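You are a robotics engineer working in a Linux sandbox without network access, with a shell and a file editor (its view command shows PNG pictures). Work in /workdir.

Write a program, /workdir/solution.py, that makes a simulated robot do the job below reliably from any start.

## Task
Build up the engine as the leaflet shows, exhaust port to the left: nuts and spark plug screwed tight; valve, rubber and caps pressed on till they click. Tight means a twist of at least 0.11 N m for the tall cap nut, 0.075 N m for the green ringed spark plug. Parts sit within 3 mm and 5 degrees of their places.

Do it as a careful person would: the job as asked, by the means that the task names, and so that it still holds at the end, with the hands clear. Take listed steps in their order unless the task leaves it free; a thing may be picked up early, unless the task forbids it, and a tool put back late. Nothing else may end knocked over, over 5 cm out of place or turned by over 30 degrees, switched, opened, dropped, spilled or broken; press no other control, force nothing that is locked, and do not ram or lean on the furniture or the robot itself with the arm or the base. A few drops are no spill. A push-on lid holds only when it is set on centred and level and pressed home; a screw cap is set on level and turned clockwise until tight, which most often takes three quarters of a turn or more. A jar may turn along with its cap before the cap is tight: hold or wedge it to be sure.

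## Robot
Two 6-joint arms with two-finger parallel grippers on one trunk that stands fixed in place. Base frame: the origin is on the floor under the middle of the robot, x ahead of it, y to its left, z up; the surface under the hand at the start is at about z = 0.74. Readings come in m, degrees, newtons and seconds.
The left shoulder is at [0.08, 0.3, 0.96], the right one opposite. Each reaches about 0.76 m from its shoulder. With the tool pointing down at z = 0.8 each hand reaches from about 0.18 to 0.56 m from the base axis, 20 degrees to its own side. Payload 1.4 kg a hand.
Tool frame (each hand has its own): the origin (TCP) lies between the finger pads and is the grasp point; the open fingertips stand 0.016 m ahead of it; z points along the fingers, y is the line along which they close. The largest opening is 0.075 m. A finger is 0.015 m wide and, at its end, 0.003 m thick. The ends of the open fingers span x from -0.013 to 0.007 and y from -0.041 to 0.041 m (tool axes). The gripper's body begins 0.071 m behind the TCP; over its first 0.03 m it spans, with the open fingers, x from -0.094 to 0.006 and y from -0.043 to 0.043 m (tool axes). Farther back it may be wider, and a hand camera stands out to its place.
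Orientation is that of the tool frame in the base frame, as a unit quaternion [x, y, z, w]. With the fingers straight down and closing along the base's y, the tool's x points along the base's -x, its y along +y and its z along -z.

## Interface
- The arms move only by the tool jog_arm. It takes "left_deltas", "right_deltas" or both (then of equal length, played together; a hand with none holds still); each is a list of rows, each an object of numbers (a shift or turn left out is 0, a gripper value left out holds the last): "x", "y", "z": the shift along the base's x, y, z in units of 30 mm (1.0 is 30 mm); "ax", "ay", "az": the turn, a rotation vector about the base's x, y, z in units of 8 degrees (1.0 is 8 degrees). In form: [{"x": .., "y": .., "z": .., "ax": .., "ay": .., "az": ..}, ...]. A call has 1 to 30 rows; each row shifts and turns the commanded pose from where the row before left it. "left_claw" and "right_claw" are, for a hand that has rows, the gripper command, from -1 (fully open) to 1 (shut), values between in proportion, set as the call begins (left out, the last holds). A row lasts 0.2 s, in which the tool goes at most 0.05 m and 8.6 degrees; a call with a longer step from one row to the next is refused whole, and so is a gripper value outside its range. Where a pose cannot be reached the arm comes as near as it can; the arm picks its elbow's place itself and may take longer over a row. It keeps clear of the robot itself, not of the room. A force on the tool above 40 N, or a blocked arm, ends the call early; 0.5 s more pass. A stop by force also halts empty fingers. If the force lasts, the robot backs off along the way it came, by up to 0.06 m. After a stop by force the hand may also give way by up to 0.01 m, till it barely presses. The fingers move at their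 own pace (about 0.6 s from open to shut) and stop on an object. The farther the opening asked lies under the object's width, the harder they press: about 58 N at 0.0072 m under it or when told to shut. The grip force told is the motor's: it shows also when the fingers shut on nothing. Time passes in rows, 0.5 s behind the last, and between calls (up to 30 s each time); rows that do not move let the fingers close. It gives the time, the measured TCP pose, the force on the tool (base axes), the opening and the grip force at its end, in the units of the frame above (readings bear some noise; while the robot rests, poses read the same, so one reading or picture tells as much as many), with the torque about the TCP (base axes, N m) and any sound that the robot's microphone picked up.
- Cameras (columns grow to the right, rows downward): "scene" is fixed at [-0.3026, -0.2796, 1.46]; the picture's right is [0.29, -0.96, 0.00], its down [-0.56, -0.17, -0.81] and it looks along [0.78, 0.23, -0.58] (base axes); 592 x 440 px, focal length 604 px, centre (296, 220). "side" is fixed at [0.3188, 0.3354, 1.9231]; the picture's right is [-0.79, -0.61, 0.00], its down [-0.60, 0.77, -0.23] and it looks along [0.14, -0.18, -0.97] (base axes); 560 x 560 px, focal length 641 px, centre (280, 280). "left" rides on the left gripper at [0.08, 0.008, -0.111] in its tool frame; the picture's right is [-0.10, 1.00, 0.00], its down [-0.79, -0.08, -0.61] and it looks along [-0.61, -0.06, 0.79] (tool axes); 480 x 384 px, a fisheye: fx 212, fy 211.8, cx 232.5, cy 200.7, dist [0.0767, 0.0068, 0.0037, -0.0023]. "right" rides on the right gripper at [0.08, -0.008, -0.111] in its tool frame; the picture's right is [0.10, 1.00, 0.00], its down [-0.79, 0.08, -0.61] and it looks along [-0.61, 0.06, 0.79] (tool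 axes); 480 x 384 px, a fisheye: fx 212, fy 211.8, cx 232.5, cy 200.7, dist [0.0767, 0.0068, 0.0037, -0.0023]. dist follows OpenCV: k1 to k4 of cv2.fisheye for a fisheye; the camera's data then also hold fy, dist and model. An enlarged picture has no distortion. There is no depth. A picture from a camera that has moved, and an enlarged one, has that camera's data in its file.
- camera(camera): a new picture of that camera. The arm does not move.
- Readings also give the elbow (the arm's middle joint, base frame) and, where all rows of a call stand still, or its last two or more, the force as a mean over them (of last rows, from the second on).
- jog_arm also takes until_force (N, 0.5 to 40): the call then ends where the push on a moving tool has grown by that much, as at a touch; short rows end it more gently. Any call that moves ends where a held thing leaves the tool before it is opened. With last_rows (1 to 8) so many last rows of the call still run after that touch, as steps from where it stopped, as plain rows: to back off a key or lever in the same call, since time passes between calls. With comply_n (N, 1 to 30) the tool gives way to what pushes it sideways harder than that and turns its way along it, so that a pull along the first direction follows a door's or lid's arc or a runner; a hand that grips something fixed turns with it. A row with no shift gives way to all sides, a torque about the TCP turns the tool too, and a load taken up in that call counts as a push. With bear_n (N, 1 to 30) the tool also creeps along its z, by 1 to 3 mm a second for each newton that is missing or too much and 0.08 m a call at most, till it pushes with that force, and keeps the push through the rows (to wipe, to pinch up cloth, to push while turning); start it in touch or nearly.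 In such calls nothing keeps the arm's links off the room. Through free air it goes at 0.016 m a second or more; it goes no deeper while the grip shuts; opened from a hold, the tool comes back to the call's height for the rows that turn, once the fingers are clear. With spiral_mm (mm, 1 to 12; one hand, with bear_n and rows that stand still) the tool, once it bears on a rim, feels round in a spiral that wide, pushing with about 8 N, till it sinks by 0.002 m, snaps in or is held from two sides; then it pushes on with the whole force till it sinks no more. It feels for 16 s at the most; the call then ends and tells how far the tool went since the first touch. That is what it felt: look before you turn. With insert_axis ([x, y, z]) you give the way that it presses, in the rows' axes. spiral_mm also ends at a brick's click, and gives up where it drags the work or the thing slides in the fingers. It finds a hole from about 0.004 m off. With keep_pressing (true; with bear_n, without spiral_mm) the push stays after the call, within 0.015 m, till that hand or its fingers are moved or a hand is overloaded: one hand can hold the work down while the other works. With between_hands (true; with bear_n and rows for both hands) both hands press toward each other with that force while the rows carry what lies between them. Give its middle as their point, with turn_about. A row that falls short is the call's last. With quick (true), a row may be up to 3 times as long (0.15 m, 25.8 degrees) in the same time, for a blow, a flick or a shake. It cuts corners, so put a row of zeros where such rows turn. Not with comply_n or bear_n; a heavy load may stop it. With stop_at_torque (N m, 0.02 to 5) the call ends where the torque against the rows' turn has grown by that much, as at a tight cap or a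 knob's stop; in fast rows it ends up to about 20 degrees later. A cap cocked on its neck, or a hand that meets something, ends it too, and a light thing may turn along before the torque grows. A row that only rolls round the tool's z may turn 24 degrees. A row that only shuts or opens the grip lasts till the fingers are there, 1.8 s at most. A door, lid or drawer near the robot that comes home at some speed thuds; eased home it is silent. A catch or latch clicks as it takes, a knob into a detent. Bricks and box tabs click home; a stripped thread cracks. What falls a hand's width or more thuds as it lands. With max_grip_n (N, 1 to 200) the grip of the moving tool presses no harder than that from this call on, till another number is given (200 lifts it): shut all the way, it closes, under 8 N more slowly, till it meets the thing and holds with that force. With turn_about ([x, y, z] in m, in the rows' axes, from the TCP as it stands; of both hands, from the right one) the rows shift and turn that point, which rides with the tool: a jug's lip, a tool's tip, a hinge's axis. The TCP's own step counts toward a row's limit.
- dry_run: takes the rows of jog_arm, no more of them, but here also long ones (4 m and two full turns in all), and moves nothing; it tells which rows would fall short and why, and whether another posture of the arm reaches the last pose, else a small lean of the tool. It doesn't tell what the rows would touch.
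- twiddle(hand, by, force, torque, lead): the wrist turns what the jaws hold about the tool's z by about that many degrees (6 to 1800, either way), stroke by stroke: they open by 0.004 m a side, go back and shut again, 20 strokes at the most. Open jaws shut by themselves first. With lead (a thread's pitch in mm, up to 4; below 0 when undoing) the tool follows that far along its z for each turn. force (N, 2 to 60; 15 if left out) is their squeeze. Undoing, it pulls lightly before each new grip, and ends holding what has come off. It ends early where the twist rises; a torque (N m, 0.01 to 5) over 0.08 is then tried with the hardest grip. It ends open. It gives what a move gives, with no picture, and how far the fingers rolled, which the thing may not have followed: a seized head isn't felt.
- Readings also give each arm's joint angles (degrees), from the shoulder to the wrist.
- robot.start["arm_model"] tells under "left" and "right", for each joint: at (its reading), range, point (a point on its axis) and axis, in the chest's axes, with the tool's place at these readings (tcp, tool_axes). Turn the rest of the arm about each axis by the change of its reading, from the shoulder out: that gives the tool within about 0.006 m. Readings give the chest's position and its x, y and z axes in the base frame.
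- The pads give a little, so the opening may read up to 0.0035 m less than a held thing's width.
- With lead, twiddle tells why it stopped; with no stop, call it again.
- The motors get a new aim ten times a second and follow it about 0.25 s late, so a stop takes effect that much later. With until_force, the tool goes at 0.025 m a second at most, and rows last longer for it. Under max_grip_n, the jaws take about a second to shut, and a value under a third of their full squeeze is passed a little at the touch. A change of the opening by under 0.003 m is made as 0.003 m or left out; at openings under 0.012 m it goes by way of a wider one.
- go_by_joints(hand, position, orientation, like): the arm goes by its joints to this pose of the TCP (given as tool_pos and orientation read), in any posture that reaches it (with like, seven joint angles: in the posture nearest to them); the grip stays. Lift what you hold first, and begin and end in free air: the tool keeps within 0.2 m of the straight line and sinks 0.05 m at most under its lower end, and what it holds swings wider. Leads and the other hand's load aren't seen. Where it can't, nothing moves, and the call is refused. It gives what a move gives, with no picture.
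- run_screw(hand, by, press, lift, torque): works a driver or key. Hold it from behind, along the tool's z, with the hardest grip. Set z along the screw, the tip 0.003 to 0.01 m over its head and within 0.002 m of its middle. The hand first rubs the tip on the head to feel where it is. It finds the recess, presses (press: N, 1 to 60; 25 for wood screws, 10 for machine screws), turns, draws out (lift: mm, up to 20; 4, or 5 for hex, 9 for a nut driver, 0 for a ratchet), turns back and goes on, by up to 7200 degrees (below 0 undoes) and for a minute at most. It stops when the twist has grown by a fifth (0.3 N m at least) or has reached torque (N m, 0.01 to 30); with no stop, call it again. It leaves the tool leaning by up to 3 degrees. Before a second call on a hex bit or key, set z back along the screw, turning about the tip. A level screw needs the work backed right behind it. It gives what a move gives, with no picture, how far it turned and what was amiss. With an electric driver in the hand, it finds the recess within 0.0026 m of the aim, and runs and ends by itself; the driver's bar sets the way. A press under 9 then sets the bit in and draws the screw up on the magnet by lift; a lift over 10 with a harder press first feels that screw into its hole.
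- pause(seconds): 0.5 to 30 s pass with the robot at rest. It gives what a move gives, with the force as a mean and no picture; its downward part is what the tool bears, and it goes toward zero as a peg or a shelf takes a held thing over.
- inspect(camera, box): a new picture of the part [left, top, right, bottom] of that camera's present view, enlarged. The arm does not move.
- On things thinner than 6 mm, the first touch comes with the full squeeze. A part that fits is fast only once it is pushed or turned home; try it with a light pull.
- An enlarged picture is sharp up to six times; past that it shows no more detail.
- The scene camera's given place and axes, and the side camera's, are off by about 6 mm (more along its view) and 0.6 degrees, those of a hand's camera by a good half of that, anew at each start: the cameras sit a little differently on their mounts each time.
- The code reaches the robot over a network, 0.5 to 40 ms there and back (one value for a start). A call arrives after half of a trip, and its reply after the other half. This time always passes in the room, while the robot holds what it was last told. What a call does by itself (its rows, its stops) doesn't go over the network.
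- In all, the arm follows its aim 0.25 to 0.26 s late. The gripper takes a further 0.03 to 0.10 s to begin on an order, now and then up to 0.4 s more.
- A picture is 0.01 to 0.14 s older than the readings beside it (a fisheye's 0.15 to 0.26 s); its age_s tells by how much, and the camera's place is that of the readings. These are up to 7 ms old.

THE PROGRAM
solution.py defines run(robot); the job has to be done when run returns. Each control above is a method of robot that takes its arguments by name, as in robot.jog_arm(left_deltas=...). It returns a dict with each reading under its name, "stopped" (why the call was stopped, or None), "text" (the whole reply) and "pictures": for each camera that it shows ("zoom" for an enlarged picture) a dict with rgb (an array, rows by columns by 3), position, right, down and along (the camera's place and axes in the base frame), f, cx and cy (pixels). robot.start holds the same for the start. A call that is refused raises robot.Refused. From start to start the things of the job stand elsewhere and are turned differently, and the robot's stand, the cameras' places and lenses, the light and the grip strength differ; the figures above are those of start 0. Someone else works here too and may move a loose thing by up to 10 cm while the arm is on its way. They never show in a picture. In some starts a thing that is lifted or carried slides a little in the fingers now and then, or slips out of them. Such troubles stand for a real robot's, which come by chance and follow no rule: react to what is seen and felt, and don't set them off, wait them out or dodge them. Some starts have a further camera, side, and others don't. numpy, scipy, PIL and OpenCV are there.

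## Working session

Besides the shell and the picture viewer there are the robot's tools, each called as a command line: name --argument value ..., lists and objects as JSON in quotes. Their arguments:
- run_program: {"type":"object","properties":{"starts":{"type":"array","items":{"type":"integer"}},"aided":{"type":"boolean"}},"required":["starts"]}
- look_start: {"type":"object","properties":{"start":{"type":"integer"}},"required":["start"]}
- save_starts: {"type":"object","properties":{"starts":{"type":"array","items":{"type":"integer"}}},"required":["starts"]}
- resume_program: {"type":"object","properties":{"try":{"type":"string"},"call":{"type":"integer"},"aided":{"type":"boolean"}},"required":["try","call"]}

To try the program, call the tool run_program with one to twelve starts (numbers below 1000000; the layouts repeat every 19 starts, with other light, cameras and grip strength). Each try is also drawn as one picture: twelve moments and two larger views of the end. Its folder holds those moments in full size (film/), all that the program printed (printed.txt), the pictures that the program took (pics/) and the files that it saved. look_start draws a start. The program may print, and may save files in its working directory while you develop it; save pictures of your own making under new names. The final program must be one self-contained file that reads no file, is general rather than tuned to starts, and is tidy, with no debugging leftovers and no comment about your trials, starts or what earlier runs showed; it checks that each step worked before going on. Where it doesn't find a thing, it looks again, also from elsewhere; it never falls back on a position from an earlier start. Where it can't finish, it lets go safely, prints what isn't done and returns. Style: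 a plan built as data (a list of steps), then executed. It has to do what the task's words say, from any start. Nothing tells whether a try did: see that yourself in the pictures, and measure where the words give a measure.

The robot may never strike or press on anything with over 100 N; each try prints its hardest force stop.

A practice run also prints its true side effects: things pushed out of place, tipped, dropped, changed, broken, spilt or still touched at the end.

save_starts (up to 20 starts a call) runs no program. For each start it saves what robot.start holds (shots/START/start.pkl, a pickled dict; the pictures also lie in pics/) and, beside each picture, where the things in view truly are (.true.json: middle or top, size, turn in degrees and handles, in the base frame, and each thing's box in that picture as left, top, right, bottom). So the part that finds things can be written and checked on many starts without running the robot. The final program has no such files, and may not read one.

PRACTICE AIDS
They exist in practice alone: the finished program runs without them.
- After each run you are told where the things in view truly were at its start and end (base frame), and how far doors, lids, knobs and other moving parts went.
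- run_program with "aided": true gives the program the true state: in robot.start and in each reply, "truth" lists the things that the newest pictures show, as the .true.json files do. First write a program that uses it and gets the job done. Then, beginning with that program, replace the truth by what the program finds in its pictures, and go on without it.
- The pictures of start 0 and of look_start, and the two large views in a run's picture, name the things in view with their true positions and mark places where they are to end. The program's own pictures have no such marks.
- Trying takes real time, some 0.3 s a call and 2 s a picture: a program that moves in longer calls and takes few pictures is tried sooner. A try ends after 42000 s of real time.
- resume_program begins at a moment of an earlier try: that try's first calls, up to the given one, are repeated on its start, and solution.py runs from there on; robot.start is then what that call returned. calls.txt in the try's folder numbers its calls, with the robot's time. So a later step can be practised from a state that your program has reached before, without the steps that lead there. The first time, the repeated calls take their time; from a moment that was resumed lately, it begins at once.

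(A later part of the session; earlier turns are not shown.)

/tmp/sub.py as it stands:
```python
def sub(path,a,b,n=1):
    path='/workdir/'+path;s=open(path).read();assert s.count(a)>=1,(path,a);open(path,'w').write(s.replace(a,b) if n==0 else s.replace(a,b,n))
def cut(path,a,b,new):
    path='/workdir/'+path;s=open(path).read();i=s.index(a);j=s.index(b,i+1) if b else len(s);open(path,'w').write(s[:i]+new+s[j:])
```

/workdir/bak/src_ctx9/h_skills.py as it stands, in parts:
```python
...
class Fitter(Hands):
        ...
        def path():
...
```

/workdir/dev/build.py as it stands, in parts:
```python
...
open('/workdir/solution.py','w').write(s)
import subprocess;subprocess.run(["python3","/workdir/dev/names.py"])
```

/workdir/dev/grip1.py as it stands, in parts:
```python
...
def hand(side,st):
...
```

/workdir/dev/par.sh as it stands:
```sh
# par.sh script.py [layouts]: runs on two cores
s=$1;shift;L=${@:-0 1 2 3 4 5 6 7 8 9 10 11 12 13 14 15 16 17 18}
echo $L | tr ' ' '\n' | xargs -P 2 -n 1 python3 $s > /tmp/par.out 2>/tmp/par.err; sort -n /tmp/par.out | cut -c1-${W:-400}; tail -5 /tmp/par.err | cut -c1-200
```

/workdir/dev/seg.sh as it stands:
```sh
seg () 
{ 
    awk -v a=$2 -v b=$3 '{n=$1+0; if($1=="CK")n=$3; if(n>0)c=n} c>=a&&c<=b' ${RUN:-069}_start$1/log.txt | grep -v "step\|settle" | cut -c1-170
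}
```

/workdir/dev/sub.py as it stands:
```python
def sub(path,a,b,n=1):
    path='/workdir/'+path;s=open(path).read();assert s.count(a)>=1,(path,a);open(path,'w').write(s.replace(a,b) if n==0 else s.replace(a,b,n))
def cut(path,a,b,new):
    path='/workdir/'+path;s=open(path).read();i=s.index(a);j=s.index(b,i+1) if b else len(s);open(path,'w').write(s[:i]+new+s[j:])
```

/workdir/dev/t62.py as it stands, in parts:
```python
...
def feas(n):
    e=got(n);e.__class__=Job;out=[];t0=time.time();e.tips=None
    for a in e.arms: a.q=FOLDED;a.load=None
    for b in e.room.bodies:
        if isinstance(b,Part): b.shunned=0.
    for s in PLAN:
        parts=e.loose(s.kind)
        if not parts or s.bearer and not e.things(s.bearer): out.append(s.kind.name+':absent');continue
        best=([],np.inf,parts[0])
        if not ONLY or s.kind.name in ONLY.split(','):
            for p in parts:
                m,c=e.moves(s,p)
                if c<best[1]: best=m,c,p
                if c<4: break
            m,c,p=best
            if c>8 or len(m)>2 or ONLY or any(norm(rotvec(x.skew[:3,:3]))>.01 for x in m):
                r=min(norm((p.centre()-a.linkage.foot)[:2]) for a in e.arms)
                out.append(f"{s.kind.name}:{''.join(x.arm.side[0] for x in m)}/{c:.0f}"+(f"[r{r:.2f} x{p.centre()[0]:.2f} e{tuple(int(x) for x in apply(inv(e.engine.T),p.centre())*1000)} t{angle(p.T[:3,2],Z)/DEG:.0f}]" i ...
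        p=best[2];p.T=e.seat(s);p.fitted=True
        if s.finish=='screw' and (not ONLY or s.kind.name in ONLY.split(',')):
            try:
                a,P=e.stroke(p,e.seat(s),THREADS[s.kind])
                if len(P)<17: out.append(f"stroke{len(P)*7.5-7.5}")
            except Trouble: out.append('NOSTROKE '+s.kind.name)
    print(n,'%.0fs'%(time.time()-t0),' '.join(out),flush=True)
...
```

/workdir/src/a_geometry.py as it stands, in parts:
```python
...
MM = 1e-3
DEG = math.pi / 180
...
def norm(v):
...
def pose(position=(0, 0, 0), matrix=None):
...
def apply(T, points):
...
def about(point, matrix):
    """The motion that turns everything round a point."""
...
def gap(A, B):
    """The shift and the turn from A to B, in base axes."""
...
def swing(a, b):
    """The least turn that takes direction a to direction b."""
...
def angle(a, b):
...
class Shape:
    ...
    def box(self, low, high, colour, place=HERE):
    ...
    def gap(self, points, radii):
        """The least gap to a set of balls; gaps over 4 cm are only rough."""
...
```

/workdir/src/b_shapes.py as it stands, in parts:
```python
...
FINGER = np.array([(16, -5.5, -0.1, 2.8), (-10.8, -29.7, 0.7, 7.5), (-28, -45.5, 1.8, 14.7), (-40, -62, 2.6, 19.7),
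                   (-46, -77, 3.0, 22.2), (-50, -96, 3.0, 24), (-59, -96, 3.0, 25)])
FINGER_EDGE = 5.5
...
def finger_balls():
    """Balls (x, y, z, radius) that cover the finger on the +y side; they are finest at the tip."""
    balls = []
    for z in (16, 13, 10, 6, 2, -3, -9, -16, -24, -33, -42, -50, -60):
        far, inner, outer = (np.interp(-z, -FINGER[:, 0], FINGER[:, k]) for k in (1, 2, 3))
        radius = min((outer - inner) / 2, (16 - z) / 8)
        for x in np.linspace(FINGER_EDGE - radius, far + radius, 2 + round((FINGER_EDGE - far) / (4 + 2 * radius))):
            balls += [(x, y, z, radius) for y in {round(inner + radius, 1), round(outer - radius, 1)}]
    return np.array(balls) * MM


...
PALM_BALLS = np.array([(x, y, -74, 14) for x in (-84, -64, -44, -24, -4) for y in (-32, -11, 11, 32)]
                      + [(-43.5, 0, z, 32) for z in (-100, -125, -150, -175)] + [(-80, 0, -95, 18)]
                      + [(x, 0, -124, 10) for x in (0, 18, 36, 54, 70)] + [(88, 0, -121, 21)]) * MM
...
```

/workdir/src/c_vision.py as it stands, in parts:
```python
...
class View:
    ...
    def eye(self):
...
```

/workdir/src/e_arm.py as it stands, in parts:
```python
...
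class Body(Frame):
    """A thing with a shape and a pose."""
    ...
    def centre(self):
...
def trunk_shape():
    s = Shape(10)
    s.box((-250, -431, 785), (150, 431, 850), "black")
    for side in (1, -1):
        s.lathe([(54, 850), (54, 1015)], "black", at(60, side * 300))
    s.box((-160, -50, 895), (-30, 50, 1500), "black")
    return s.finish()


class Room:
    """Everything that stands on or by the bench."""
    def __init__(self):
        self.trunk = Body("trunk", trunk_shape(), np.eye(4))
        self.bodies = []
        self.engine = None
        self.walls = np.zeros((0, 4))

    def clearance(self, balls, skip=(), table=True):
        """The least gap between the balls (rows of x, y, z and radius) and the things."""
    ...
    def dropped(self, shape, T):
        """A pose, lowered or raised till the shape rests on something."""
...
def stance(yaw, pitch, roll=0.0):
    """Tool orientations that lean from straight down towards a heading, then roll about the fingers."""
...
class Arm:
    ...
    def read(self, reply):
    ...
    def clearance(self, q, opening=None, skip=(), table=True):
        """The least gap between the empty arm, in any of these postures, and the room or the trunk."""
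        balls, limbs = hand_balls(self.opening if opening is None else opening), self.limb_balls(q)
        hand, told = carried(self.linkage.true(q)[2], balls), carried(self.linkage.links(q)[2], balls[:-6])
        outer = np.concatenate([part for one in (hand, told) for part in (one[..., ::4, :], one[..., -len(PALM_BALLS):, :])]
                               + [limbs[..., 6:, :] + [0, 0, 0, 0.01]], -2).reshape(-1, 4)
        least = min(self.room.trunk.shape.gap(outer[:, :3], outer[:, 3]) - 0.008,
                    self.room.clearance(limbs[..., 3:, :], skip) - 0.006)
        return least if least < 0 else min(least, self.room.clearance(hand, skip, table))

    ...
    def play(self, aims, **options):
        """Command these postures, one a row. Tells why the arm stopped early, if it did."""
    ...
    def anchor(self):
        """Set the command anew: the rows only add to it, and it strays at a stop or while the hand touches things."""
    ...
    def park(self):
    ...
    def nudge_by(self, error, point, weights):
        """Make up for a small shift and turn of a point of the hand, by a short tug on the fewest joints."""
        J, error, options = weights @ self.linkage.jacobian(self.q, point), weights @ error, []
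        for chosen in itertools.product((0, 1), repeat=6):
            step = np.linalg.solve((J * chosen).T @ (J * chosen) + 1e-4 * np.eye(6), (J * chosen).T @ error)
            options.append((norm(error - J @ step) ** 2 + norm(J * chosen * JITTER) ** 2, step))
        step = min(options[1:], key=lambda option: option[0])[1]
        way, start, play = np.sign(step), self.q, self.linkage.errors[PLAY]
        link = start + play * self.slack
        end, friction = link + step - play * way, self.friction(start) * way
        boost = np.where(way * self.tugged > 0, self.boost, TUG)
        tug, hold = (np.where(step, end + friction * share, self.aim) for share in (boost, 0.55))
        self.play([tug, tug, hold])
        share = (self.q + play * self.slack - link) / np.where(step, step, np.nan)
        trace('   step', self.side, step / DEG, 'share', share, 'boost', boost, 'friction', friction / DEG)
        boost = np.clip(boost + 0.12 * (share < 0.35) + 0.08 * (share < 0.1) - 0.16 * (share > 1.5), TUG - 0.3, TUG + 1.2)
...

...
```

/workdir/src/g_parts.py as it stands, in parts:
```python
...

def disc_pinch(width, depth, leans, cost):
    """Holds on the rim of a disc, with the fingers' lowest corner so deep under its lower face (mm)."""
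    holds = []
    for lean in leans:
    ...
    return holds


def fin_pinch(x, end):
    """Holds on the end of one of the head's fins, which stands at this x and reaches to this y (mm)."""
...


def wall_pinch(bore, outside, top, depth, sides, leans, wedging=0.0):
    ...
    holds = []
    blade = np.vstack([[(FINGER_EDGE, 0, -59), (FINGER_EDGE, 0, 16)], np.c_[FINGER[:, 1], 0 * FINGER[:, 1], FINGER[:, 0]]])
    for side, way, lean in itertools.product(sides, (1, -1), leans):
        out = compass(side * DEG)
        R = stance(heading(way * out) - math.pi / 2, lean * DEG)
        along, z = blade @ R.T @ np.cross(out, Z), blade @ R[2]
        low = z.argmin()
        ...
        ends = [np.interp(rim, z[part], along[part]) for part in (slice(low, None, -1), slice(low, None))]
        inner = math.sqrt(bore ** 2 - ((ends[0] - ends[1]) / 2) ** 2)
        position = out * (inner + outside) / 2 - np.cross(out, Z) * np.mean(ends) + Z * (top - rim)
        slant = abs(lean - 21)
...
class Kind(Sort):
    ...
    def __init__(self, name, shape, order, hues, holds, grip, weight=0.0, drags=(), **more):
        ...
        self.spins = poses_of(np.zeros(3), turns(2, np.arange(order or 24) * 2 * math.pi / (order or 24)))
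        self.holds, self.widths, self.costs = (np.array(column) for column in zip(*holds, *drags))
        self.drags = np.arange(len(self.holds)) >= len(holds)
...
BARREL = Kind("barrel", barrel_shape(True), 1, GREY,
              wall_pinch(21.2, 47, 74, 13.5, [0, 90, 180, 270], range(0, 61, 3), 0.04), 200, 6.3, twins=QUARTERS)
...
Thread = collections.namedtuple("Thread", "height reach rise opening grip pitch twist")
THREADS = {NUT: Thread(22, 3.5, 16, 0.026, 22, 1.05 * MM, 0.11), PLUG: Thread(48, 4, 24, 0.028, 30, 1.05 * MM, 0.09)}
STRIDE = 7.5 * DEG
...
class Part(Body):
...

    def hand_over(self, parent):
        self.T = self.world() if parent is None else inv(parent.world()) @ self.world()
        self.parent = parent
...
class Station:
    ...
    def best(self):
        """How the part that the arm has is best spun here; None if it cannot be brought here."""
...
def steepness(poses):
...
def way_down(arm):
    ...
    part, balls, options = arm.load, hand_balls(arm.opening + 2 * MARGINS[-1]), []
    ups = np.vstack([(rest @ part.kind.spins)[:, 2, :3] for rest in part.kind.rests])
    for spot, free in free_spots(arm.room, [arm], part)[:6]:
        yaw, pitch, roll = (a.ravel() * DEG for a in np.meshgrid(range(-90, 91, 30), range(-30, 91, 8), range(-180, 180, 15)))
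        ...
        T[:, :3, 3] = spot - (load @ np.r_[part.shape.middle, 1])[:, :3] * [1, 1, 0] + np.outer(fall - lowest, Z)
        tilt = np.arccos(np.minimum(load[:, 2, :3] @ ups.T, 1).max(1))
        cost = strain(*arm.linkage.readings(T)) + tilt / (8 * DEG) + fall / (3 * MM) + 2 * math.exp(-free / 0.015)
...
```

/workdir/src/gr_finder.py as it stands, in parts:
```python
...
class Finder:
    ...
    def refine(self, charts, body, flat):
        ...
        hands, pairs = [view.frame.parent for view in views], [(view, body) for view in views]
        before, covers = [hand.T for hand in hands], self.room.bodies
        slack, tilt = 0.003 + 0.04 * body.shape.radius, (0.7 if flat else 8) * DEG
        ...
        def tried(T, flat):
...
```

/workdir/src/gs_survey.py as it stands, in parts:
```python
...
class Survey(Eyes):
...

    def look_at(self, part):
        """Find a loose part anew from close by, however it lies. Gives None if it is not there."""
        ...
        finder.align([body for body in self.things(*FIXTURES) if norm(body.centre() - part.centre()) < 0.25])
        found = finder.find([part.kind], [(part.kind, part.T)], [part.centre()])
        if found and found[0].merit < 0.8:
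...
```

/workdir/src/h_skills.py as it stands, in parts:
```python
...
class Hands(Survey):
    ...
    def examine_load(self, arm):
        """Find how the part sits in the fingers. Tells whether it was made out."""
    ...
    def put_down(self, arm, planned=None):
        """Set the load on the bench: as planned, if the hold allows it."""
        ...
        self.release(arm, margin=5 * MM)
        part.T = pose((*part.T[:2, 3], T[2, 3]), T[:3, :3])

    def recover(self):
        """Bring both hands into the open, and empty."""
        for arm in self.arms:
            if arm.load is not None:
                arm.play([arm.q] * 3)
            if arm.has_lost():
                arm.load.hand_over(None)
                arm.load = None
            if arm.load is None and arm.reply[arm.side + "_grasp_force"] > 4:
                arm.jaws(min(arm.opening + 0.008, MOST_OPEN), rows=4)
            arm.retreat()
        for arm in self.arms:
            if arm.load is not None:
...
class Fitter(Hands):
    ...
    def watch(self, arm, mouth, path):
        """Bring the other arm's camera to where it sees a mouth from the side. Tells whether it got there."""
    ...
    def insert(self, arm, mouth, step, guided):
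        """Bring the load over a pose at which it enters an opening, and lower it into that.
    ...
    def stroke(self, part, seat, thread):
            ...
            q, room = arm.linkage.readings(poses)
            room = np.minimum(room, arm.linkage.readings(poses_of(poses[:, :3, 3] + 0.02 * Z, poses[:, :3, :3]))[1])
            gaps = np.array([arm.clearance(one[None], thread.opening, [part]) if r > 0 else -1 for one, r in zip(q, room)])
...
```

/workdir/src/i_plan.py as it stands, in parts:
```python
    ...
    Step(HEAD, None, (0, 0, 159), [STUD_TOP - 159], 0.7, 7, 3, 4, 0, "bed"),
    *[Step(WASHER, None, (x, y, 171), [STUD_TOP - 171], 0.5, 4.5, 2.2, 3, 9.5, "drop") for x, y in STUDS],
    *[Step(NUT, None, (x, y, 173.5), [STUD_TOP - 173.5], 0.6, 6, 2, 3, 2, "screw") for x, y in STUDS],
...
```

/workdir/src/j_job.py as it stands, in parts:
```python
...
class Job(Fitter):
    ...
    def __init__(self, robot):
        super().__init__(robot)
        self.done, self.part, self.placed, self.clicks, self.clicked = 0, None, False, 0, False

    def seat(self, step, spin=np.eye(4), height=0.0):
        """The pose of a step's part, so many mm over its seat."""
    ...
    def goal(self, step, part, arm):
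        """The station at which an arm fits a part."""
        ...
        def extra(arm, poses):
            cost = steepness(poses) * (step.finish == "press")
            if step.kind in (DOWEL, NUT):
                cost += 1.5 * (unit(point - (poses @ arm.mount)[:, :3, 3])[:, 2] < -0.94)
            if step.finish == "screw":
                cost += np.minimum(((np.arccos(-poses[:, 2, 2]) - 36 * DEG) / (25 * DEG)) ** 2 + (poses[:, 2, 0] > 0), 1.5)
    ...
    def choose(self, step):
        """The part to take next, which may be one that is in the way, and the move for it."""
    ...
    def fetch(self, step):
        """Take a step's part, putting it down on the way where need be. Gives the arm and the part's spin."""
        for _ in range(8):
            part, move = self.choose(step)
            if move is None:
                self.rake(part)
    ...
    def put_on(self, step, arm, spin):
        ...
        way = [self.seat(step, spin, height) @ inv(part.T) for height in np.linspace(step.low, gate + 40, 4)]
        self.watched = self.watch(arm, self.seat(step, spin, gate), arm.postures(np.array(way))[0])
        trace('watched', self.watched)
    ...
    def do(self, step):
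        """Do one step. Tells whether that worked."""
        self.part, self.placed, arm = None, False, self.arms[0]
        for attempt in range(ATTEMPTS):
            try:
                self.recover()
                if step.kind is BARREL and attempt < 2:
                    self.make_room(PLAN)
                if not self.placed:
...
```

```bash
cd /workdir; cat > /tmp/e1.py <<'EOF'
import sys;sys.path.insert(0,'/workdir/dev')
from sub import *
cut('src/g_parts.py','def disc_pinch(','def fin_pinch(','''def blade_span(R, line, height):
    """Where a finger's two edges are along a level line, so high over its lowest corner, and that corner's z (mm)."""
    blade = np.array([(FINGER_EDGE, 0, -59), (FINGER_EDGE, 0, 16)] + [(x, 0, z) for z, x in FINGER[:, :2]]) @ R.T
    along, z = blade @ line, blade[:, 2]
    low = z.argmin()
    return [np.interp(z[low] + height, z[edge], along[edge]) for edge in (slice(low, None, -1), slice(low, None))], z[low]


def disc_pinch(width, depth, leans, cost):
    """Holds on the rim of a disc, with the fingers' lowest corner so deep under its lower face (mm)."""
    holds = []
    for lean in leans:
        R = stance(0.0, lean * DEG)
        ends, lowest = blade_span(R, X, depth + 1.25)
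        holds.append((pose(np.array([-np.mean(ends), 0, -depth - lowest]) * MM, R), width * MM, cost))
    return holds


''')
sub('src/g_parts.py','''    blade = np.vstack([[(FINGER_EDGE, 0, -59), (FINGER_EDGE, 0, 16)], np.c_[FINGER[:, 1], 0 * FINGER[:, 1], FINGER[:, 0]]])
''','')
cut('src/g_parts.py','        along, z = blade @ R.T','        inner = math.sqrt','''        ends, lowest = blade_span(R, np.cross(out, Z), depth)
''')
sub('src/g_parts.py','Z * (top - rim)','Z * (top - depth - lowest)')
sub('src/b_shapes.py','''        radius = min((outer - inner) / 2, (16 - z) / 8)
''','''        far, radius = far - 1.5 * (z > 5), min((outer - inner) / 2, (16 - z) / 8)
''')
sub('src/i_plan.py','0.5, 4.5, 2.2, 3, 9.5','0.5, 4.5, 1.3, 3, 9.5')
sub('src/g_parts.py','''    def hand_over(self, parent):
''','''    def rested(self, room):
        """Its pose, but set down flat on what is under it if it nearly is."""
        ups = self.kind.ups @ self.T[:3, :3].T
        up = ups[ups[:, 2].argmax()]
        T = room.dropped(self.shape, about(self.centre(), swing(up, Z)) @ self.T)
        return T if angle(up, Z) < 14 * DEG and abs(apply(T, self.shape.middle) - self.centre())[2] < 6 * MM else self.T

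    def hand_over(self, parent):
''')
sub('src/g_parts.py','''        self.holds, self.widths, self.costs = (np''','''        self.ups = np.vstack([(rest @ self.spins)[:, 2, :3] for rest in self.rests])
        self.holds, self.widths, self.costs = (np''')
sub('src/g_parts.py','''    ups = np.vstack([(rest @ part.kind.spins)[:, 2, :3] for rest in part.kind.rests])
''','')
sub('src/g_parts.py','load[:, 2, :3] @ ups.T','load[:, 2, :3] @ part.kind.ups.T')
sub('src/gs_survey.py' if 'def look_at' in open('src/gs_survey.py').read() else 'src/gr_finder.py','[(part.kind, part.T)], [part.centre()])','[(part.kind, part.rested(self.room))], [part.centre()])')
sub('src/h_skills.py','''        part.T = pose((*part.T[:2, 3], T[2, 3]), T[:3, :3])
''','''        part.T = pose((*part.T[:2, 3], T[2, 3]), T[:3, :3])
        part.T = part.rested(self.room)
''')
sub('src/e_arm.py','s.box((-250, -431, 785), (150, 431, 850), "black")','s.box((-250, -431, 785), (160, 431, 865), "black")')
sub('src/e_arm.py','Body("trunk", trunk_shape(), np.eye(4))','Body("trunk", trunk_shape(), np.eye(4), halo=4 * MM)')
sub('src/e_arm.py','outer[:, 3]) - 0.008,','outer[:, 3]) - 0.006,')
sub('src/gr_finder.py','[hand.T for hand in hands], self.room.bodies','[hand.T for hand in hands], self.room.bodies + [self.room.trunk]')
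EOF
python3 /tmp/e1.py; cd runs; . ../dev/seg.sh; seg 24 1180 1300 | cut -c1-170 | grep -v '^ *step\|settle' | head -70; cat ../dev/t75.py | head -40
```

```text
1180 lock left [0.91] [ 0.17 -0.34  0.42  0.02 -0.05 -0.07]
1181 load washer 0.96 98 [ 0.03 -0.03  0.01  0.17  0.05 -0.21] opening 14.00
1183 triangulate [0.98 0.63 0.61 0.96 0.96 0.54] [-0.17 -0.3   0.19  0.    0.03 -0.01]
1187 lock right [0.88] [ 0.46 -0.13  0.38  0.11 -0.16 -0.03]
1187 line up [  0.94   0.98 100.    61.  ] marks [0.84 0.77 0.88] [0.05 0.31 0.18] [-0.01  0.28  0.19] part [-0.15  0.01  0.27 -0.01 -0.03  0.02]
1187 off [0.47 0.59] height 6.41 [ 0.52 -0.65  0.  ]
1191 lock right [0.87] [ 0.25  0.16 -0.01  0.09 -0.14  0.2 ]
1191 line up [  0.95   0.99 100.    63.  ] marks [0.83 0.76 0.87] [-0.1  -0.14  0.08] [-0.02  0.13  0.18] part [ 0.05 -0.   -0.11  0.02  0.02 -0.05]
1191 off [ 0.4  -0.31] height 6.39 [ 0.25 -0.26  0.  ]
1192   sink 10.89 short 4.41
1193   sink 10.89 short 4.18
1196 lock right [0.89] [-0.24 -0.4   0.54 -0.01  0.03  0.11]
1196 line up [ 0.97  0.97 99.   55.  ] marks [0.86 0.78 0.89] [ 0.05 -0.   -0.05] [-0.11  0.08  0.3 ] part [-0.03  0.03 -0.    0.   -0.05 -0.01]
1196 lowered [-0.3   0.21  0.06 -0.18  0.23  0.  ]
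1197   shake 3 [-0.06 -0.61  0.56 -0.1  -0.13 -0.08]
1201 lock right [0.88] [ 0.11 -0.39 -1.22 -0.06  0.06 -0.14]
1201 line up [  0.97   0.96 100.    53.  ] marks [0.86 0.78 0.89] [ 0.01  0.12 -0.03] [-0.3   0.31 -0.04] part [ 0.05 -0.01 -0.07 -0.   -0.21  0.01]
1201 lowered [-0.38 -0.84 -0.58 -0.25  0.15  0.  ]
1204 lock right [0.88] [-0.41 -0.09 -0.    0.09  0.16 -0.16]
1205 lock left [0.91] [-0.36 -0.28 -0.45  0.04  0.11 -0.03]
1206 load washer 0.98 100 [ 0.05 -0.02 -0.   -0.05  0.34  0.06] opening 14.00
1208 triangulate [0.98 0.59 0.51 0.59 0.96 0.72] [ 0.05  0.11 -0.05 -0.03  0.03 -0.01]
1212 lock right [0.88] [ 0.23  0.18 -0.31  0.01 -0.19  0.22]
1212 line up [ 0.97  0.99 96.   63.  ] marks [0.86 0.76 0.88] [0.13 0.2  0.13] [0.03 0.3  0.29] part [-0.13  0.02  0.13  0.05 -0.27 -0.12]
1212 off [ 0.57 -0.16] height 5.35 [ 0.38 -0.79  0.  ]
1216 lock right [0.88] [ 0.04 -0.29 -0.03  0.01  0.08 -0.07]
1216 line up [  0.94   0.97 100.    63.  ] marks [0.86 0.74 0.88] [0.07 0.16 0.11] [0.05 0.02 0.16] part [ 0.04 -0.01 -0.02  0.02  0.04 -0.04]
1216 off [-0.11 -0.2 ] height 5.47 [ 0.42 -0.4   0.  ]
1217   sink 9.97 short 3.85
1218   sink 9.97 short 3.67
1221 lock right [0.89] [ 0.06 -0.28  1.14  0.15 -0.14  0.06]
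1221 line up [  0.98   0.97 100.    54.  ] marks [0.85 0.77 0.89] [-0.07  0.02 -0.06] [0.08 0.26 0.46] part [ 0.07 -0.02 -0.06 -0.05  0.06  0.11]
1221 lowered [ 0.25 -0.03 -0.1  -0.24  0.27  0.  ]
1222   shake 3 [-0.12 -0.5   0.18 -0.07 -0.18 -0.15]
1226 lock right [0.89] [ 0.49 -0.36 -0.77 -0.06 -0.01 -0.14]
1226 line up [ 0.98  0.98 99.   54.  ] marks [0.87 0.78 0.89] [-0.05  0.06 -0.02] [0.01 0.3  0.45] part [ 0.05  0.04 -0.12  0.02  0.18 -0.05]
1226 lowered [ 0.06 -0.99 -0.57 -0.6   0.25  0.  ]
1229 lock right [0.87] [-1.12  0.39 -0.93  0.08  0.29 -0.14]
1230 lock left [0.9] [-0.16 -0.17 -0.12  0.01  0.01  0.04]
1231 load washer 0.97 100 [ 0.04 -0.03 -0.02 -0.04 -0.06  0.05] opening 14.00
1233 triangulate [0.98 0.59 0.54 0.97 0.97 0.97] [-0.01 -0.05  0.04  0.04 -0.02  0.  ]
1237 lock right [0.89] [ 0.21 -0.27  1.11 -0.06 -0.09  0.18]
1237 line up [  0.98   0.98 100.    64.  ] marks [0.87 0.76 0.88] [ 0.05  0.14 -0.02] [ 0.16 -0.    0.27] part [-0.09  0.02  0.05 -0.02 -0.12  0.04]
1237 off [ 0.16 -0.72] height 7.05 [ 0.11 -0.68  0.  ]
1241 lock right [0.89] [ 0.56  0.18  0.22  0.14 -0.22 -0.01]
1241 line up [  0.96   0.98 100.    64.  ] marks [0.85 0.74 0.89] [0.05 0.06 0.05] [ 0.17 -0.06  0.34] part [-0.04  0.02  0.12  0.02  0.04 -0.04]
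1241 off [-0.84 -0.57] height 6.84 [ 0.29 -0.28  0.  ]
1245 lock right [0.87] [-0.03  0.06 -0.14  0.01  0.02 -0.12]
1245 line up [  0.94   0.98 100.    62.  ] marks [0.84 0.76 0.88] [-0.01  0.    0.05] [0.16 0.09 0.33] part [ 0.05 -0.06 -0.08  0.05 -0.02 -0.12]
1245 off [-0.3   0.16] height 6.38 [ 0.37 -0.6   0.  ]
1246   sink 10.88 short 4.88
1247   sink 10.88 short 4.44
1250 lock right [0.89] [-0.09 -0.34  0.56  0.08  0.07 -0.1 ]
1250 line up [ 0.98  0.98 98.   54.  ] marks [0.87 0.76 0.89] [-0.09  0.05  0.01] [0.21 0.3  0.51] part [-0.1   0.02  0.15 -0.08 -0.07  0.19]
1250 lowered [ 0.25 -0.26 -0.28 -0.17  0.69  0.  ]
1251   shake 3 [ 0.33 -0.19  0.76  0.01 -0.05 -0.24]
1255 lock right [0.89] [ 0.4  -0.21 -1.15 -0.12 -0.05  0.22]
1255 line up [  0.98   0.97 100.    53.  ] marks [0.87 0.76 0.89] [-0.03  0.11  0.01] [0.21 0.04 0.48] part [ 0.16 -0.   -0.23  0.04  0.28 -0.1 ]
1255 lowered [ 0.25 -0.97 -0.58 -0.64  0.76  0.  ]
washer: the washer does not go on
CK call 1256 t 1322 cpu 174 trouble
1261 load washer 1.00 100 [-0.01  0.01  0.    0.02 -0.14 -0.03] opening 14.00
1262 level [0. 0. 0. 0. 0. 0.]
1264 put down False [ 4.18 -2.68  3.48 -0.65 -0.72  0.19]
1274 look at washer [(array([-0.63,  0.85, -0.16,  1.17,  1.93, -4.45]), 1.14)]
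1274 plan washer 1.45 [('right', 'hold 9 lean 30', 'skew 0', 30, [0.03, 0.03, 0.18], 1.0)]
1278 level [0. 0. 0. 0. 0. 0.]
1279 examine washer 0.98 [ 1.24  1.85 -0.87  0.42  0.8  -2.56]
1281 examine washer 0.96 [-1.59 -1.45 -0.32  0.12  0.34 14.84]
1283 examine washer 0.98 [ 0.28 -0.11 -0.08 -0.03 -0.   -3.18]
exec(open('snaps.py').read())
import re
for d in sorted(glob.glob(f'/workdir/runs/{sys.argv[1]}_*')):
    if 'out of reach' not in open(d+'/replies.txt').read(): continue
    R=Run(os.path.basename(d));rep=R.replies
    for n,(k,r) in rep.items():
        m=re.search(r'(left|right) hand out of reach.*\(row (\d+): (.*?);',r['text'])
        if m:
            s=m[1];e=R.load(R.at(n))[0];a=[a for a in e.arms if a.side==s][0];q=a.linkage.angles(r[s+'_joint angles'],np.array(r[s+'_tool_pos']));op=r[s+'_opening']
            tr=e.room.trunk.shape;N=len(PALM_BALLS);out=[]
            for T in (a.linkage.links(q)[2],a.linkage.true(q)[2]):
                B=carried(T,hand_balls(op));out.append(np.array([(tr.distance(b[:,:3])-b[:,3]).min() for b in [B[:-N],B[-N:-11],B[-11:-6],B[-6:]]]).round(3)*1000)
            L=a.limb_balls(q);own=(np.linalg.norm(B[:,None,:3]-L[:5,:3],axis=2)-B[:,None,3]-L[:5,3]).min()
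            print(d[-7:],n,s,'told',out[0],'true',out[1],'limbs',round((tr.distance(L[6:,:3])-L[6:,3]).min()*1000),'own',round(own*1000),'clear',round(a.clearance(q[None],op)*1000))
```

```bash
cd /workdir/dev; cat > /tmp/up.py <<'EOF'
s=open('t75.py').read()
s=s.replace("tr=e.room.trunk.shape","e.room.trunk=Room().trunk;tr=e.room.trunk.shape").replace("'clear',round(a.clearance(q[None],op)*1000))","'clear',round(a.clearance(q[None],op)*1000),m[3][:60],(q/DEG).round())")
open('t75.py','w').write(s)
EOF
python3 /tmp/up.py; python3 t75.py 069 2>&1 | cut -c1-220; cat ../src/d_linkage.py | head -120
```

```text
start20 846 left told [ 4. 12. 33. 88.] true [-0.  6. 27. 83.] limbs 53 own 213 clear -6 the arm would meet the robot's body [-58.  34. 110.  24. 134.  72.]
start20 942 right told [11. 17. 44. 79.] true [ 8. 19. 44. 70.] limbs 71 own 62 clear 4 the arm would meet the robot's body [  7.  14. 139.  55.  87. 104.]
start20 1017 right told [148. 165. 197.  89.] true [140. 158. 191.  86.] limbs 118 own 72 clear 34 the arm can't take that pose from this posture [ 12. -61. 112.  57.  91. -10.]
start22 1232 right told [87. 74. 70. -7.] true [95. 83. 75.  1.] limbs 78 own 203 clear -5 the arm would meet the robot's body [ 61.  33.  99.  44. 121.  91.]
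start25 115 right told [-5.  6. 36. 87.] true [-3.  6. 36. 93.] limbs 58 own 78 clear -1 the arm would meet the robot's body [ 19.   9. 144.  45.  84. -99.]
start25 130 right told [-5.  6. 36. 86.] true [-3.  6. 36. 92.] limbs 58 own 79 clear 0 the arm would meet the robot's body [ 19.   9. 144.  44.  84. -98.]
start25 146 right told [ 5.  4. 30. 65.] true [ 8.  7. 35. 73.] limbs 41 own 97 clear -2 the arm would meet the robot's body [ 35.  19. 142.  40.  98. -63.]
start28 956 right told [98. 86. 66.  2.] true [99. 87. 68.  5.] limbs 69 own 142 clear -1 the arm would meet the robot's body [ 37.  13. 141.  13. 118.  62.]
start30 1919 left told [65. 61. 89.  1.] true [54. 55. 83.  3.] limbs 86 own 190 clear -3 the arm would meet the robot's body [-62.  60.  65.  57.  93. -47.]
start30 1920 left told [65. 61. 89.  1.] true [54. 55. 83.  3.] limbs 86 own 190 clear -3 the arm would meet the robot's body [-62.  60.  65.  57.  93. -47.]
start30 1921 left told [65. 61. 89.  0.] true [54. 55. 83.  3.] limbs 86 own 190 clear -3 the arm would meet the robot's body [-62.  60.  65.  57.  93. -47.]
start30 1922 left told [65. 61. 89.  0.] true [54. 55. 84.  3.] limbs 86 own 190 clear -3 the arm would meet the robot's body [-62.  60.  65.  57.  93. -47.]
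start33 252 right told [15. 40. 58. 23.] true [13. 39. 55. 28.] limbs 81 own 22 clear 9 the arm would meet the robot's body [  2.  -1. 140.  52.  94. -26.]
start33 265 right told [17. 41. 73. 35.] true [16. 43. 70. 39.] limbs 87 own 25 clear 12 the arm would meet the robot's body [  6.   8. 134.  57. 101. -20.]
start33 281 right told [ 7. 33. 49. 13.] true [ 5. 34. 46. 18.] limbs 72 own 13 clear 1 the arm would meet the robot's body [  2.  -2. 143.  51.  96. -23.]
start34 301 right told [ 8. 28. 52. 82.] true [ 6. 24. 48. 81.] limbs 70 own 46 clear 3 the arm would meet the robot's body [ 49.  29. 112.  69.  95.  -3.]
start34 1862 right told [10.  9. 44. 36.] true [ 8.  5. 40. 35.] limbs 47 own 88 clear -1 the arm would meet the robot's body [ 54.  33. 114.  48.  85.   3.]
start34 1878 right told [ 6. 17. 49. 68.] true [ 5. 17. 44. 68.] limbs 71 own 136 clear 1 the arm would meet the robot's body [ 37.  11. 135.  39.  75.  77.]
# ---------------------------------------------------------------- an arm's joints

JOINTS = [0, 1, 3, 4, 5, 6]
DOWN = np.diag([-1.0, 1.0, -1.0])
MASSES = np.array([0, 1.47, 0.98, 0.47, 0.4, 0.9])
OFFSET, SAG, PLAY, BASE, MOUNT = (slice(k, k + 6) for k in range(0, 30, 6))
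USUAL_ERRORS = np.r_[np.zeros(6), np.array([0, 0.04, 0.1, 0.25, 0.4, 0]) * DEG,
                     np.array([-0.16, -0.06, -0.05, -0.1, -0.15, -0.1]) * DEG, np.zeros(12)]
ERROR_SPREAD = np.r_[np.array([0.5, 0.6, 0.6, 2.5, 1.8, 2.5, 0.01, 0.05, 0.1, 0.25, 0.3, 0.1]) * DEG,
                     np.full(6, 0.1 * DEG), 8 * MM, 4 * MM, 2 * MM, 0.7 * DEG, 1.2 * DEG, 0.01 * DEG,
                     np.full(3, 0.4 * MM), np.full(3, 0.15 * DEG)]


def turns(axis, angles):
    """The matrices that turn about one of the three axes."""
    R = np.zeros(np.shape(angles) + (3, 3))
    i, j = (axis + 1) % 3, (axis + 2) % 3
    R[..., axis, axis] = 1
    R[..., i, i] = R[..., j, j] = np.cos(angles)
    R[..., j, i] = np.sin(angles)
    R[..., i, j] = -R[..., j, i]
    return R


class Linkage:
    """The geometry of one arm, and the errors of its joint readings as learnt from pictures."""

    def __init__(self, start, side):
        model = start["arm_model"][side]
        rest = np.radians(model["at"])[JOINTS]
        points, axes = np.array(model["point"])[JOINTS], unit(np.array(model["axis"])[JOINTS])
        wrist = points[4] + axes[4] * np.dot(points[5] - points[4], axes[4])
        steps = np.diff(np.vstack([points[:4], wrist]), axis=0)
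        self.bars = (steps[:, 2] + 1j * (steps @ np.cross(axes[1], Z))) * np.exp(-1j * np.r_[0, np.cumsum(rest[1:4])])
        self.foot = points[0] + start["chest position"]
        self.tip = np.array(model["tool_axes"]) @ (model["tcp"] - wrist)
        self.limits = np.radians(model["range"])[JOINTS]
        self.limits[0] = -100 * DEG, 100 * DEG
        self.errors, self.spread = USUAL_ERRORS.copy(), np.diag(ERROR_SPREAD ** 2)
        own = self.solve(pose(np.add(model["tcp"], start["chest position"]), np.array(model["tool_axes"]).T))[0]
        self.signs = np.sign(np.sum(self.links(own)[1] * axes, 1))
        self.zeros = np.round((own - self.signs * rest) / math.pi) * math.pi

    def angles(self, told, position):
        """The joint angles from their rounded readings, refined by the tool's position."""
        q = self.zeros + self.signs * np.radians(told)[JOINTS]
        points, axes, T = self.links(q)
        J = np.cross(axes, T[:3, 3] - points).T
        return q + J.T @ np.linalg.solve(J @ J.T + 0.1 ** 2 * np.eye(3), position - T[:3, 3])

    def links(self, angles):
        """For joint angles (one set or many): a point on each axis, the axes, and the tool's pose."""
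        pitch = np.cumsum(angles[..., 1:4], -1)
        flat = self.bars[0] + np.cumsum(self.bars[1:] * np.exp(1j * pitch), -1)
        flat = np.concatenate([0 * flat[..., :1], 0 * flat[..., :1] + self.bars[0], flat, flat[..., -1:]], -1)
        plane = turns(2, angles[..., 0])
        points = self.foot + flat.imag[..., None] * plane[..., None, :, 0] + flat.real[..., None] * Z
        fork = plane @ turns(1, pitch[..., 2] - math.pi)
        T = np.zeros(angles.shape[:-1] + (4, 4))
        T[..., :3, :3] = fork @ turns(0, math.pi / 2 - angles[..., 4]) @ DOWN @ turns(2, angles[..., 5])
        T[..., :3, 3], T[..., 3, 3] = points[..., 5, :] + T[..., :3, :3] @ self.tip, 1
        across = plane[..., 1]
        return points, np.stack([plane[..., 2], across, across, across, -fork[..., 0], T[..., :3, 2]], -2), T

    def solve(self, T):
        """The joint angles for tool poses, and by what angle they keep clear of their limits."""
        wrist = T[..., :3, 3] - T[..., :3, :3] @ self.tip - self.foot
        swivel = np.arctan2(wrist[..., 1], wrist[..., 0])
        R = turns(2, -swivel) @ T[..., :3, :3]
        pitch = np.arctan2(-R[..., 0, 2], -R[..., 2, 2]) + math.pi
        rest = wrist[..., 2] + 1j * np.hypot(wrist[..., 0], wrist[..., 1]) - self.bars[0]
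        rest = rest - self.bars[3] * np.exp(1j * pitch)
        upper, fore = np.abs(self.bars[1:3])
        cosine = (np.abs(rest) ** 2 - upper ** 2 - fore ** 2) / (2 * upper * fore)
        bend = np.arccos(np.clip(cosine, -1, 1))
        elbow = bend - np.angle(self.bars[2] / self.bars[1])
        shoulder = np.angle(rest / (self.bars[1] + self.bars[2] * np.exp(1j * elbow)))
        angles = np.stack([swivel, shoulder, elbow, wrap(pitch - shoulder - elbow),
                           np.arccos(np.clip(R[..., 1, 2], -1, 1)), np.arctan2(R[..., 1, 0], R[..., 1, 1])], -1)
        room = np.minimum(angles - self.limits[:, 0], self.limits[:, 1] - angles).min(-1)
        spare = upper + fore - np.abs(rest)
        return angles, np.minimum(room, (spare - 4.5 * MM) * DEG / (1.3 * MM))

    def weight(self, angles):
        """The torque of the arm's weight about each joint."""
        points, axes, T = self.links(angles)
        ends = np.concatenate([points[..., 1:, :], (T @ [-0.04, 0, -0.04, 1])[..., None, :3]], -2)
        outer = np.cumsum(MASSES[::-1])[::-1, None]
        moments = np.cumsum((MASSES[:, None] * (points + ends) / 2)[..., ::-1, :], -2)[..., ::-1, :] - outer * points
        return 9.8 * (axes[..., 1] * moments[..., 0] - axes[..., 0] * moments[..., 1])

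    def base(self):
        return shifted(about(self.foot, rot(self.errors[BASE][3:])), self.errors[BASE][:3])

    def slip(self, q, slack=0.0):
        """True joint angles less their readings; slack (-1 to 1) is where each motor stands within its play."""
        return self.errors[OFFSET] + self.errors[SAG] * self.weight(q) + self.errors[PLAY] * slack

    def true(self, q, slack=0.0):
        """The links where they truly are at the given readings."""
        points, axes, T = self.links(q + self.slip(q, slack))
        base = self.base()
        return apply(base, points), axes @ base[:3, :3].T, base @ T

    def readings(self, T):
        """The readings at which the tool truly has these poses, and the room left to the limits."""
        angles, room = self.solve(inv(self.base()) @ T)
        q = angles - self.slip(angles - self.errors[OFFSET])
        return q, np.minimum(room, np.minimum(q - self.limits[:, 0], self.limits[:, 1] - q).min(-1))

    def jacobian(self, q, point=None):
        points, axes, T = self.true(q)
        return np.c_[np.cross(axes, (T[:3, 3] if point is None else point) - points), axes].T

    def influence(self, q, slack):
        """The tool's true pose, and how each error nudges it."""
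        T = self.true(q, slack)[2]
        back = np.kron(np.eye(2), T[:3, :3].T)
        J = back @ self.jacobian(q)
        base = np.eye(6)
```

```bash
cd /workdir; cat > /tmp/e2.py <<'EOF'
import sys;sys.path.insert(0,'/workdir/dev')
from sub import *
sub('src/e_arm.py','''        least = min(self.room.trunk.shape.gap(outer[:, :3], outer[:, 3]) - 0.006,
''','''        ends, upper = told[..., ::24, None, :], limbs[..., None, :5, :]
        own = np.linalg.norm(ends[..., :3] - upper[..., :3], axis=-1) - ends[..., 3] - upper[..., 3]
        least = min(self.room.trunk.shape.gap(outer[:, :3], outer[:, 3]) - 0.006, own.min() - 0.035,
''')
sub('src/e_arm.py','''        self.play([tug, tug, hold])
''','''        if self.play([tug, tug, hold]):
            self.anchor()
''')
EOF
python3 /tmp/e2.py; cd dev; python3 t75.py 069 2>&1 | grep -v start30 | cut -c1-130|grep 'start33\|942\|301'; cd ../runs; . ../dev/seg.sh; for a in "21 2150 2157" "24 1586 1593" "24 1836 1843" "30 771 778" "30 1372 1380" "34 2104 2111" "36 2396 2403"; do echo "== $a"; seg $a | cut -c1-170 | tail -7; done
```

```text
start20 942 right told [11. 17. 44. 79.] true [ 8. 19. 44. 70.] limbs 71 own 62 clear 4 the arm would meet the robot's body [  7. 
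start33 252 right told [15. 40. 58. 23.] true [13. 39. 55. 28.] limbs 81 own 22 clear 9 the arm would meet the robot's body [  2. 
start33 265 right told [17. 41. 73. 35.] true [16. 43. 70. 39.] limbs 87 own 25 clear 12 the arm would meet the robot's body [  6.
start33 281 right told [ 7. 33. 49. 13.] true [ 5. 34. 46. 18.] limbs 72 own 13 clear 1 the arm would meet the robot's body [  2. 
start34 301 right told [ 8. 28. 52. 82.] true [ 6. 24. 48. 81.] limbs 70 own 46 clear 3 the arm would meet the robot's body [ 49. 
== 21 2150 2157
2155 grip 19.70 of 21.00 32.80 [-1.38 -0.11 -1.63  2.55  0.33 -0.17]
plug cap: the right arm was stopped: stopped in row 8 (right hand): the held thing left the tool; the commanded pose is now the measured one
CK call 2156 t 2994 cpu 280 trouble
== 24 1586 1593
1587   sink 2.14 short 2.08
1588 grip 13.60 of 16.00 34.40 [ 1.64  0.38  1.44 -0.2  -0.18  0.53]
1590 load washer 0.97 122 [ 0.38  0.28 -0.31  0.59  0.15 -0.67] opening 13.60
washer: the right arm was stopped: stopped in row 5 (right hand): the held thing left the tool; the commanded pose is now the measured one
CK call 1592 t 1662 cpu 219 trouble
== 24 1836 1843
1836   twist 0.19 23.40 [-17.9  -10.66  -2.39  -2.48   4.25   1.08]
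1837   twist 0.10 23.40 [-20.81  -2.53  -1.09  -1.2    4.88   1.67]
nut: the right arm was stopped: stopped in row 5 (right hand): the held thing left the tool; the commanded pose is now the measured one
CK call 1842 t 1932 cpu 255 trouble
== 30 771 778
772 grip 34.70 of 33.20 54.90 [-0.37 -0.3   0.92 -0.42 -0.1   0.33]
774 load head 0.70 350 [-0.24  0.1   0.56 -0.2  -0.08 -0.06] opening 34.70
775 load head 0.74 350 [-0.1   0.1   0.37 -0.14 -0.02 -0.07] opening 34.70
head: the left arm was stopped: stopped in row 6 (left hand): the held thing left the tool; the commanded pose is now the measured one
CK call 777 t 980 cpu 165 trouble
== 30 1372 1380
1374   sink 1.83 short 1.47
1375 grip 13.80 of 16.00 33.40 [ 0.55 -1.46  1.08 -0.03 -0.42 -0.13]
1377 load washer 0.97 122 [ 0.15 -0.29 -0.11 -0.11  0.06  0.14] opening 13.80
washer: the right arm was stopped: stopped in row 20 (right hand): the held thing left the tool; the commanded pose is now the measured one
CK call 1379 t 1562 cpu 254 trouble
== 34 2104 2111
2106 grip 10.50 of 12.00 51.00 [0.17 0.05 0.19 0.05 0.44 0.43]
2108 load plug 0.79 182 [-0.32 -0.04 -0.42 10.    0.14 -8.94] opening 10.50
plug: the right arm was stopped: stopped in row 4 (right hand): the held thing left the tool; the commanded pose is now the measured one
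CK call 2110 t 2906 cpu 279 trouble
== 36 2396 2403
2397 examine plug 0.84 [ 0.06 -0.41 -0.31 -0.8   0.55  0.09]
2401 grip 11.00 of 12.00 49.90 [-0.15 -0.07 -1.1  -0.61  0.57 -0.24]
plug: the right arm was stopped: stopped in row 7 (right hand): the held thing left the tool; the commanded pose is now the measured one
CK call 2402 t 3254 cpu 304 trouble
```

```bash
cd /workdir; cat > /tmp/e3.py <<'EOF'
import sys;sys.path.insert(0,'/workdir/dev')
from sub import *
sub('src/e_arm.py','ends, upper = told[..., ::24, None, :], limbs','ends, upper = hand[..., -len(PALM_BALLS):, None, :], limbs')
# retry with the part still in the hand, at another spin
sub('src/h_skills.py','''    def recover(self):
        """Bring both hands into the open, and empty."""
''','''    def recover(self, keep=None):
        """Bring both hands into the open, and empty but for a part that may be kept."""
''')
sub('src/h_skills.py','''            if arm.load is not None:
                arm.other.park()
                self.put_down(arm)
''','''            if arm.load not in (None, keep):
                arm.other.park()
                self.put_down(arm)
''')
sub('src/j_job.py','''        self.done, self.part, self.placed, self.clicks, self.clicked = 0, None, False, 0, False
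''','''        self.done, self.part, self.placed, self.clicks, self.clicked = 0, None, False, 0, False
        self.tried = []
''')
sub('src/j_job.py','''            cost = steepness(poses) * (step.finish == "press")
''','''            cost = steepness(poses) * (step.finish == "press")
            for T in self.tried:
                cost += 2 * np.exp(-np.sum((poses[:, :3, :3] - T[:3, :3]) ** 2, (1, 2)) / 0.6)
''')
sub('src/j_job.py','''        for _ in range(8):
            part, move = self.choose(step)
''','''        for arm in self.arms:
            if arm.load is not None:
                arm.other.park()
                spin = self.goal(step, arm.load, arm).best() if self.examine_load(arm) else None
                if spin is not None:
                    return arm, spin
                self.put_down(arm)
        for _ in range(8):
            part, move = self.choose(step)
''')
sub('src/j_job.py','''        self.watched = self.watch(arm, self.seat(step, spin, gate)''','''        self.tried.append(way[0])
        self.watched = self.watch(arm, self.seat(step, spin, gate)''')
sub('src/j_job.py','''        self.part, self.placed, arm = None, False, self.arms[0]
''','''        self.part, self.placed, self.tried, arm = None, False, [], self.arms[0]
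''')
sub('src/j_job.py','''                self.recover()
                if step.kind is BARREL and attempt < 2:
''','''                self.recover(self.part if attempt % 2 else None)
                if step.kind is BARREL and attempt in (0, 2):
''')
sub('src/g_parts.py','PLUG: Thread(48, 4, 24,','PLUG: Thread(48, 4, 28,')
sub('src/h_skills.py','poses[:, :3, 3] + 0.02 * Z, poses[:, :3, :3]))[1])','poses[:, :3, 3] + (thread.rise + 8) * MM * Z, poses[:, :3, :3]))[1])')
EOF
python3 /tmp/e3.py; cd dev;python3 t75.py 069 2>&1 | grep -v start30 | cut -c1-130|grep 'start33\|942\|301'; time bash par.sh t62.py
```

```text
start20 942 right told [11. 17. 44. 79.] true [ 8. 19. 44. 70.] limbs 71 own 62 clear 4 the arm would meet the robot's body [  7. 
start33 252 right told [15. 40. 58. 23.] true [13. 39. 55. 28.] limbs 81 own 22 clear -13 the arm would meet the robot's body [  2
start33 265 right told [17. 41. 73. 35.] true [16. 43. 70. 39.] limbs 87 own 25 clear -10 the arm would meet the robot's body [  6
start33 281 right told [ 7. 33. 49. 13.] true [ 5. 34. 46. 18.] limbs 72 own 13 clear -22 the arm would meet the robot's body [  2
start34 301 right told [ 8. 28. 52. 82.] true [ 6. 24. 48. 81.] limbs 70 own 46 clear 3 the arm would meet the robot's body [ 49. 
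                               ~~~~~^^^^^^^^^^^^
  File "/workdir/src/j_job.py", line 24, in extra
    for T in self.tried:
             ^^^^^^^^^^
AttributeError: 'Job' object has no attribute 'tried'
real	0m4.155s
user	0m7.226s
sys	0m0.596s
```

```bash
cd /workdir/dev; sed -i 's/e.tips=None/e.tips=None;e.tried=[];e.room.trunk=Room().trunk/' t62.py; time bash par.sh t62.py
```

```text
0 24s head:/inf[r0.74 x0.80 e(-424, -3, 16) t0]
1 38s head gasket:lr/10~0 washer:l/6~15 nut:rr/9~15 nut:absent
2 22s nut:rr/9~15 stroke90.0 plug cap:rl/7~15
3 22s barrel:llr/15~0 head:/inf[r0.74 x0.80 e(-422, 5, 16) t0]
4 21s barrel:lrr/24~0 head:/inf[r0.70 x0.75 e(-322, -7, 16) t0] stroke90.0 stroke90.0 nut:absent
5 22s barrel:l/14~0 head:/inf[r0.72 x0.76 e(-314, 8, 16) t0] plug cap:absent
6 27s oil cap:r/6~15 dowel:/inf[r0.67 x0.67 e(-238, 8, 7) t1] head:/inf[r0.74 x0.76 e(-326, 43, 16) t0]
7 14s oil cap:absent valve:absent rubber:absent dowel:rr/11~34 barrel:lll/10~0 head:/inf[r0.67 x0.72 e(-322, -15, 16) t0] stroke90.0 nut:absent plug:absent plug cap:absent
8 34s nut:ll/9~21 nut:/inf[r0.24 x0.28 e(118, -213, 6) t90] stroke90.0
9 25s dowel:l/4~15 stroke90.0
10 34s stroke90.0
11 22s barrel:lll/12~0 head:/inf[r0.74 x0.80 e(-422, 13, 16) t0]
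12 66s washer:l/8~21 washer:l/10~42 washer:/inf[r0.14 x0.20 e(-14, -182, 16) t0] nut:ll/12~34
13 33s head gasket:lr/8~0
14 29s rubber:r/2~15 barrel:l/10~0 head:/inf[r0.73 x0.77 e(-352, 31, 16) t0] nut:/inf[r0.56 x0.58 e(-74, 49, 13) t91]
15 27s base gasket:l/14~0 head gasket:l/13~0 head:/inf[r0.68 x0.72 e(-372, 2, 16) t0]
16 39s dowel:absent head gasket:lr/10~0 nut:/inf[r0.36 x0.32 e(-84, -94, 6) t90] nut:/inf[r0.36 x0.32 e(26, -95, 6) t90]
17 27s oil cap:lll/14~0 head:/inf[r0.72 x0.78 e(-407, -13, 16) t0] stroke90.0
18 15s barrel:/inf[r0.65 x0.65 e(46, 152, 37) t0] washer:absent washer:absent nut:/inf[r0.61 x0.60 e(-1, 103, 6) t90] nut:absent
real	4m36.720s
user	9m1.736s
sys	0m4.216s
```

```bash
cd /workdir/dev; cat t30.py | head -30; grep -h "plan barrel" ../runs/069_start*/printed.txt | cut -c1-260 | head -30
```

```text
from sv import *
def got(n):
    G['ROBOT']=Fake(n);e=load_ck(f'/workdir/dev/sur/{n}.pkl',G['ROBOT'])[0];e.room.trunk.shape=trunk_shape();return e
def compare(n,e,verbose=True):
    out=e.found;T=truth(n);M=np.eye(4)
    for it in range(4):
        A=[];B=[]
        for t in T:
            c=[b for b in out if b.name==t['name']]
            if c and t['name'] not in('barrel','plug'):
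                b=min(c,key=lambda b:norm(apply(M,b.centre())-t['centre']))
                if norm(apply(M,b.centre())-t['centre'])<[.05,.03,.012,.008][it]: A.append(b.centre()[:2]@[1,1j]);B.append(np.array(t['centre'][:2])@[1,1j])
        A=np.array(A);B=np.array(B);r=np.sum((B-B.mean())*np.conj(A-A.mean()));r/=abs(r);s=B.mean()-r*A.mean();M=pose((s.real,s.imag,0),rot(Z*np.angle(r)))
    bad=[]
    for t in T:
        c=[b for b in out if b.name==t['name']]
        if not c: continue
        b=min(c,key=lambda b:norm(apply(M,b.centre())-t['centre']));d=norm(apply(M,b.centre())-t['centre'])*1000;ti=angle(b.T[:3,2],Z)/DEG
        if d>(12 if b.name=='barrel' else 4) or (abs(ti-t['tilt'])>5): bad.append(f"{b.name} {d:.0f}mm {ti:.0f}/{t['tilt']}")
    if not verbose: return M
    print(n,'miss',[k.name for k in (BLOCK,BOARD,RACK,LEAFLET,OIL_CAP,VALVE,RUBBER,DOWEL,BASE_GASKET,BARREL,HEAD_GASKET,HEAD,WASHER,NUT,PLUG,PLUG_CAP) if sum(b.kind is k for b in out)<k.count],bad,'low',[(b.name,float(round(b.merit,2))) for b in out if b.merit<.88])
if sys.argv[0]=='t30.py':
    for n in range(19): compare(n,got(n))
```

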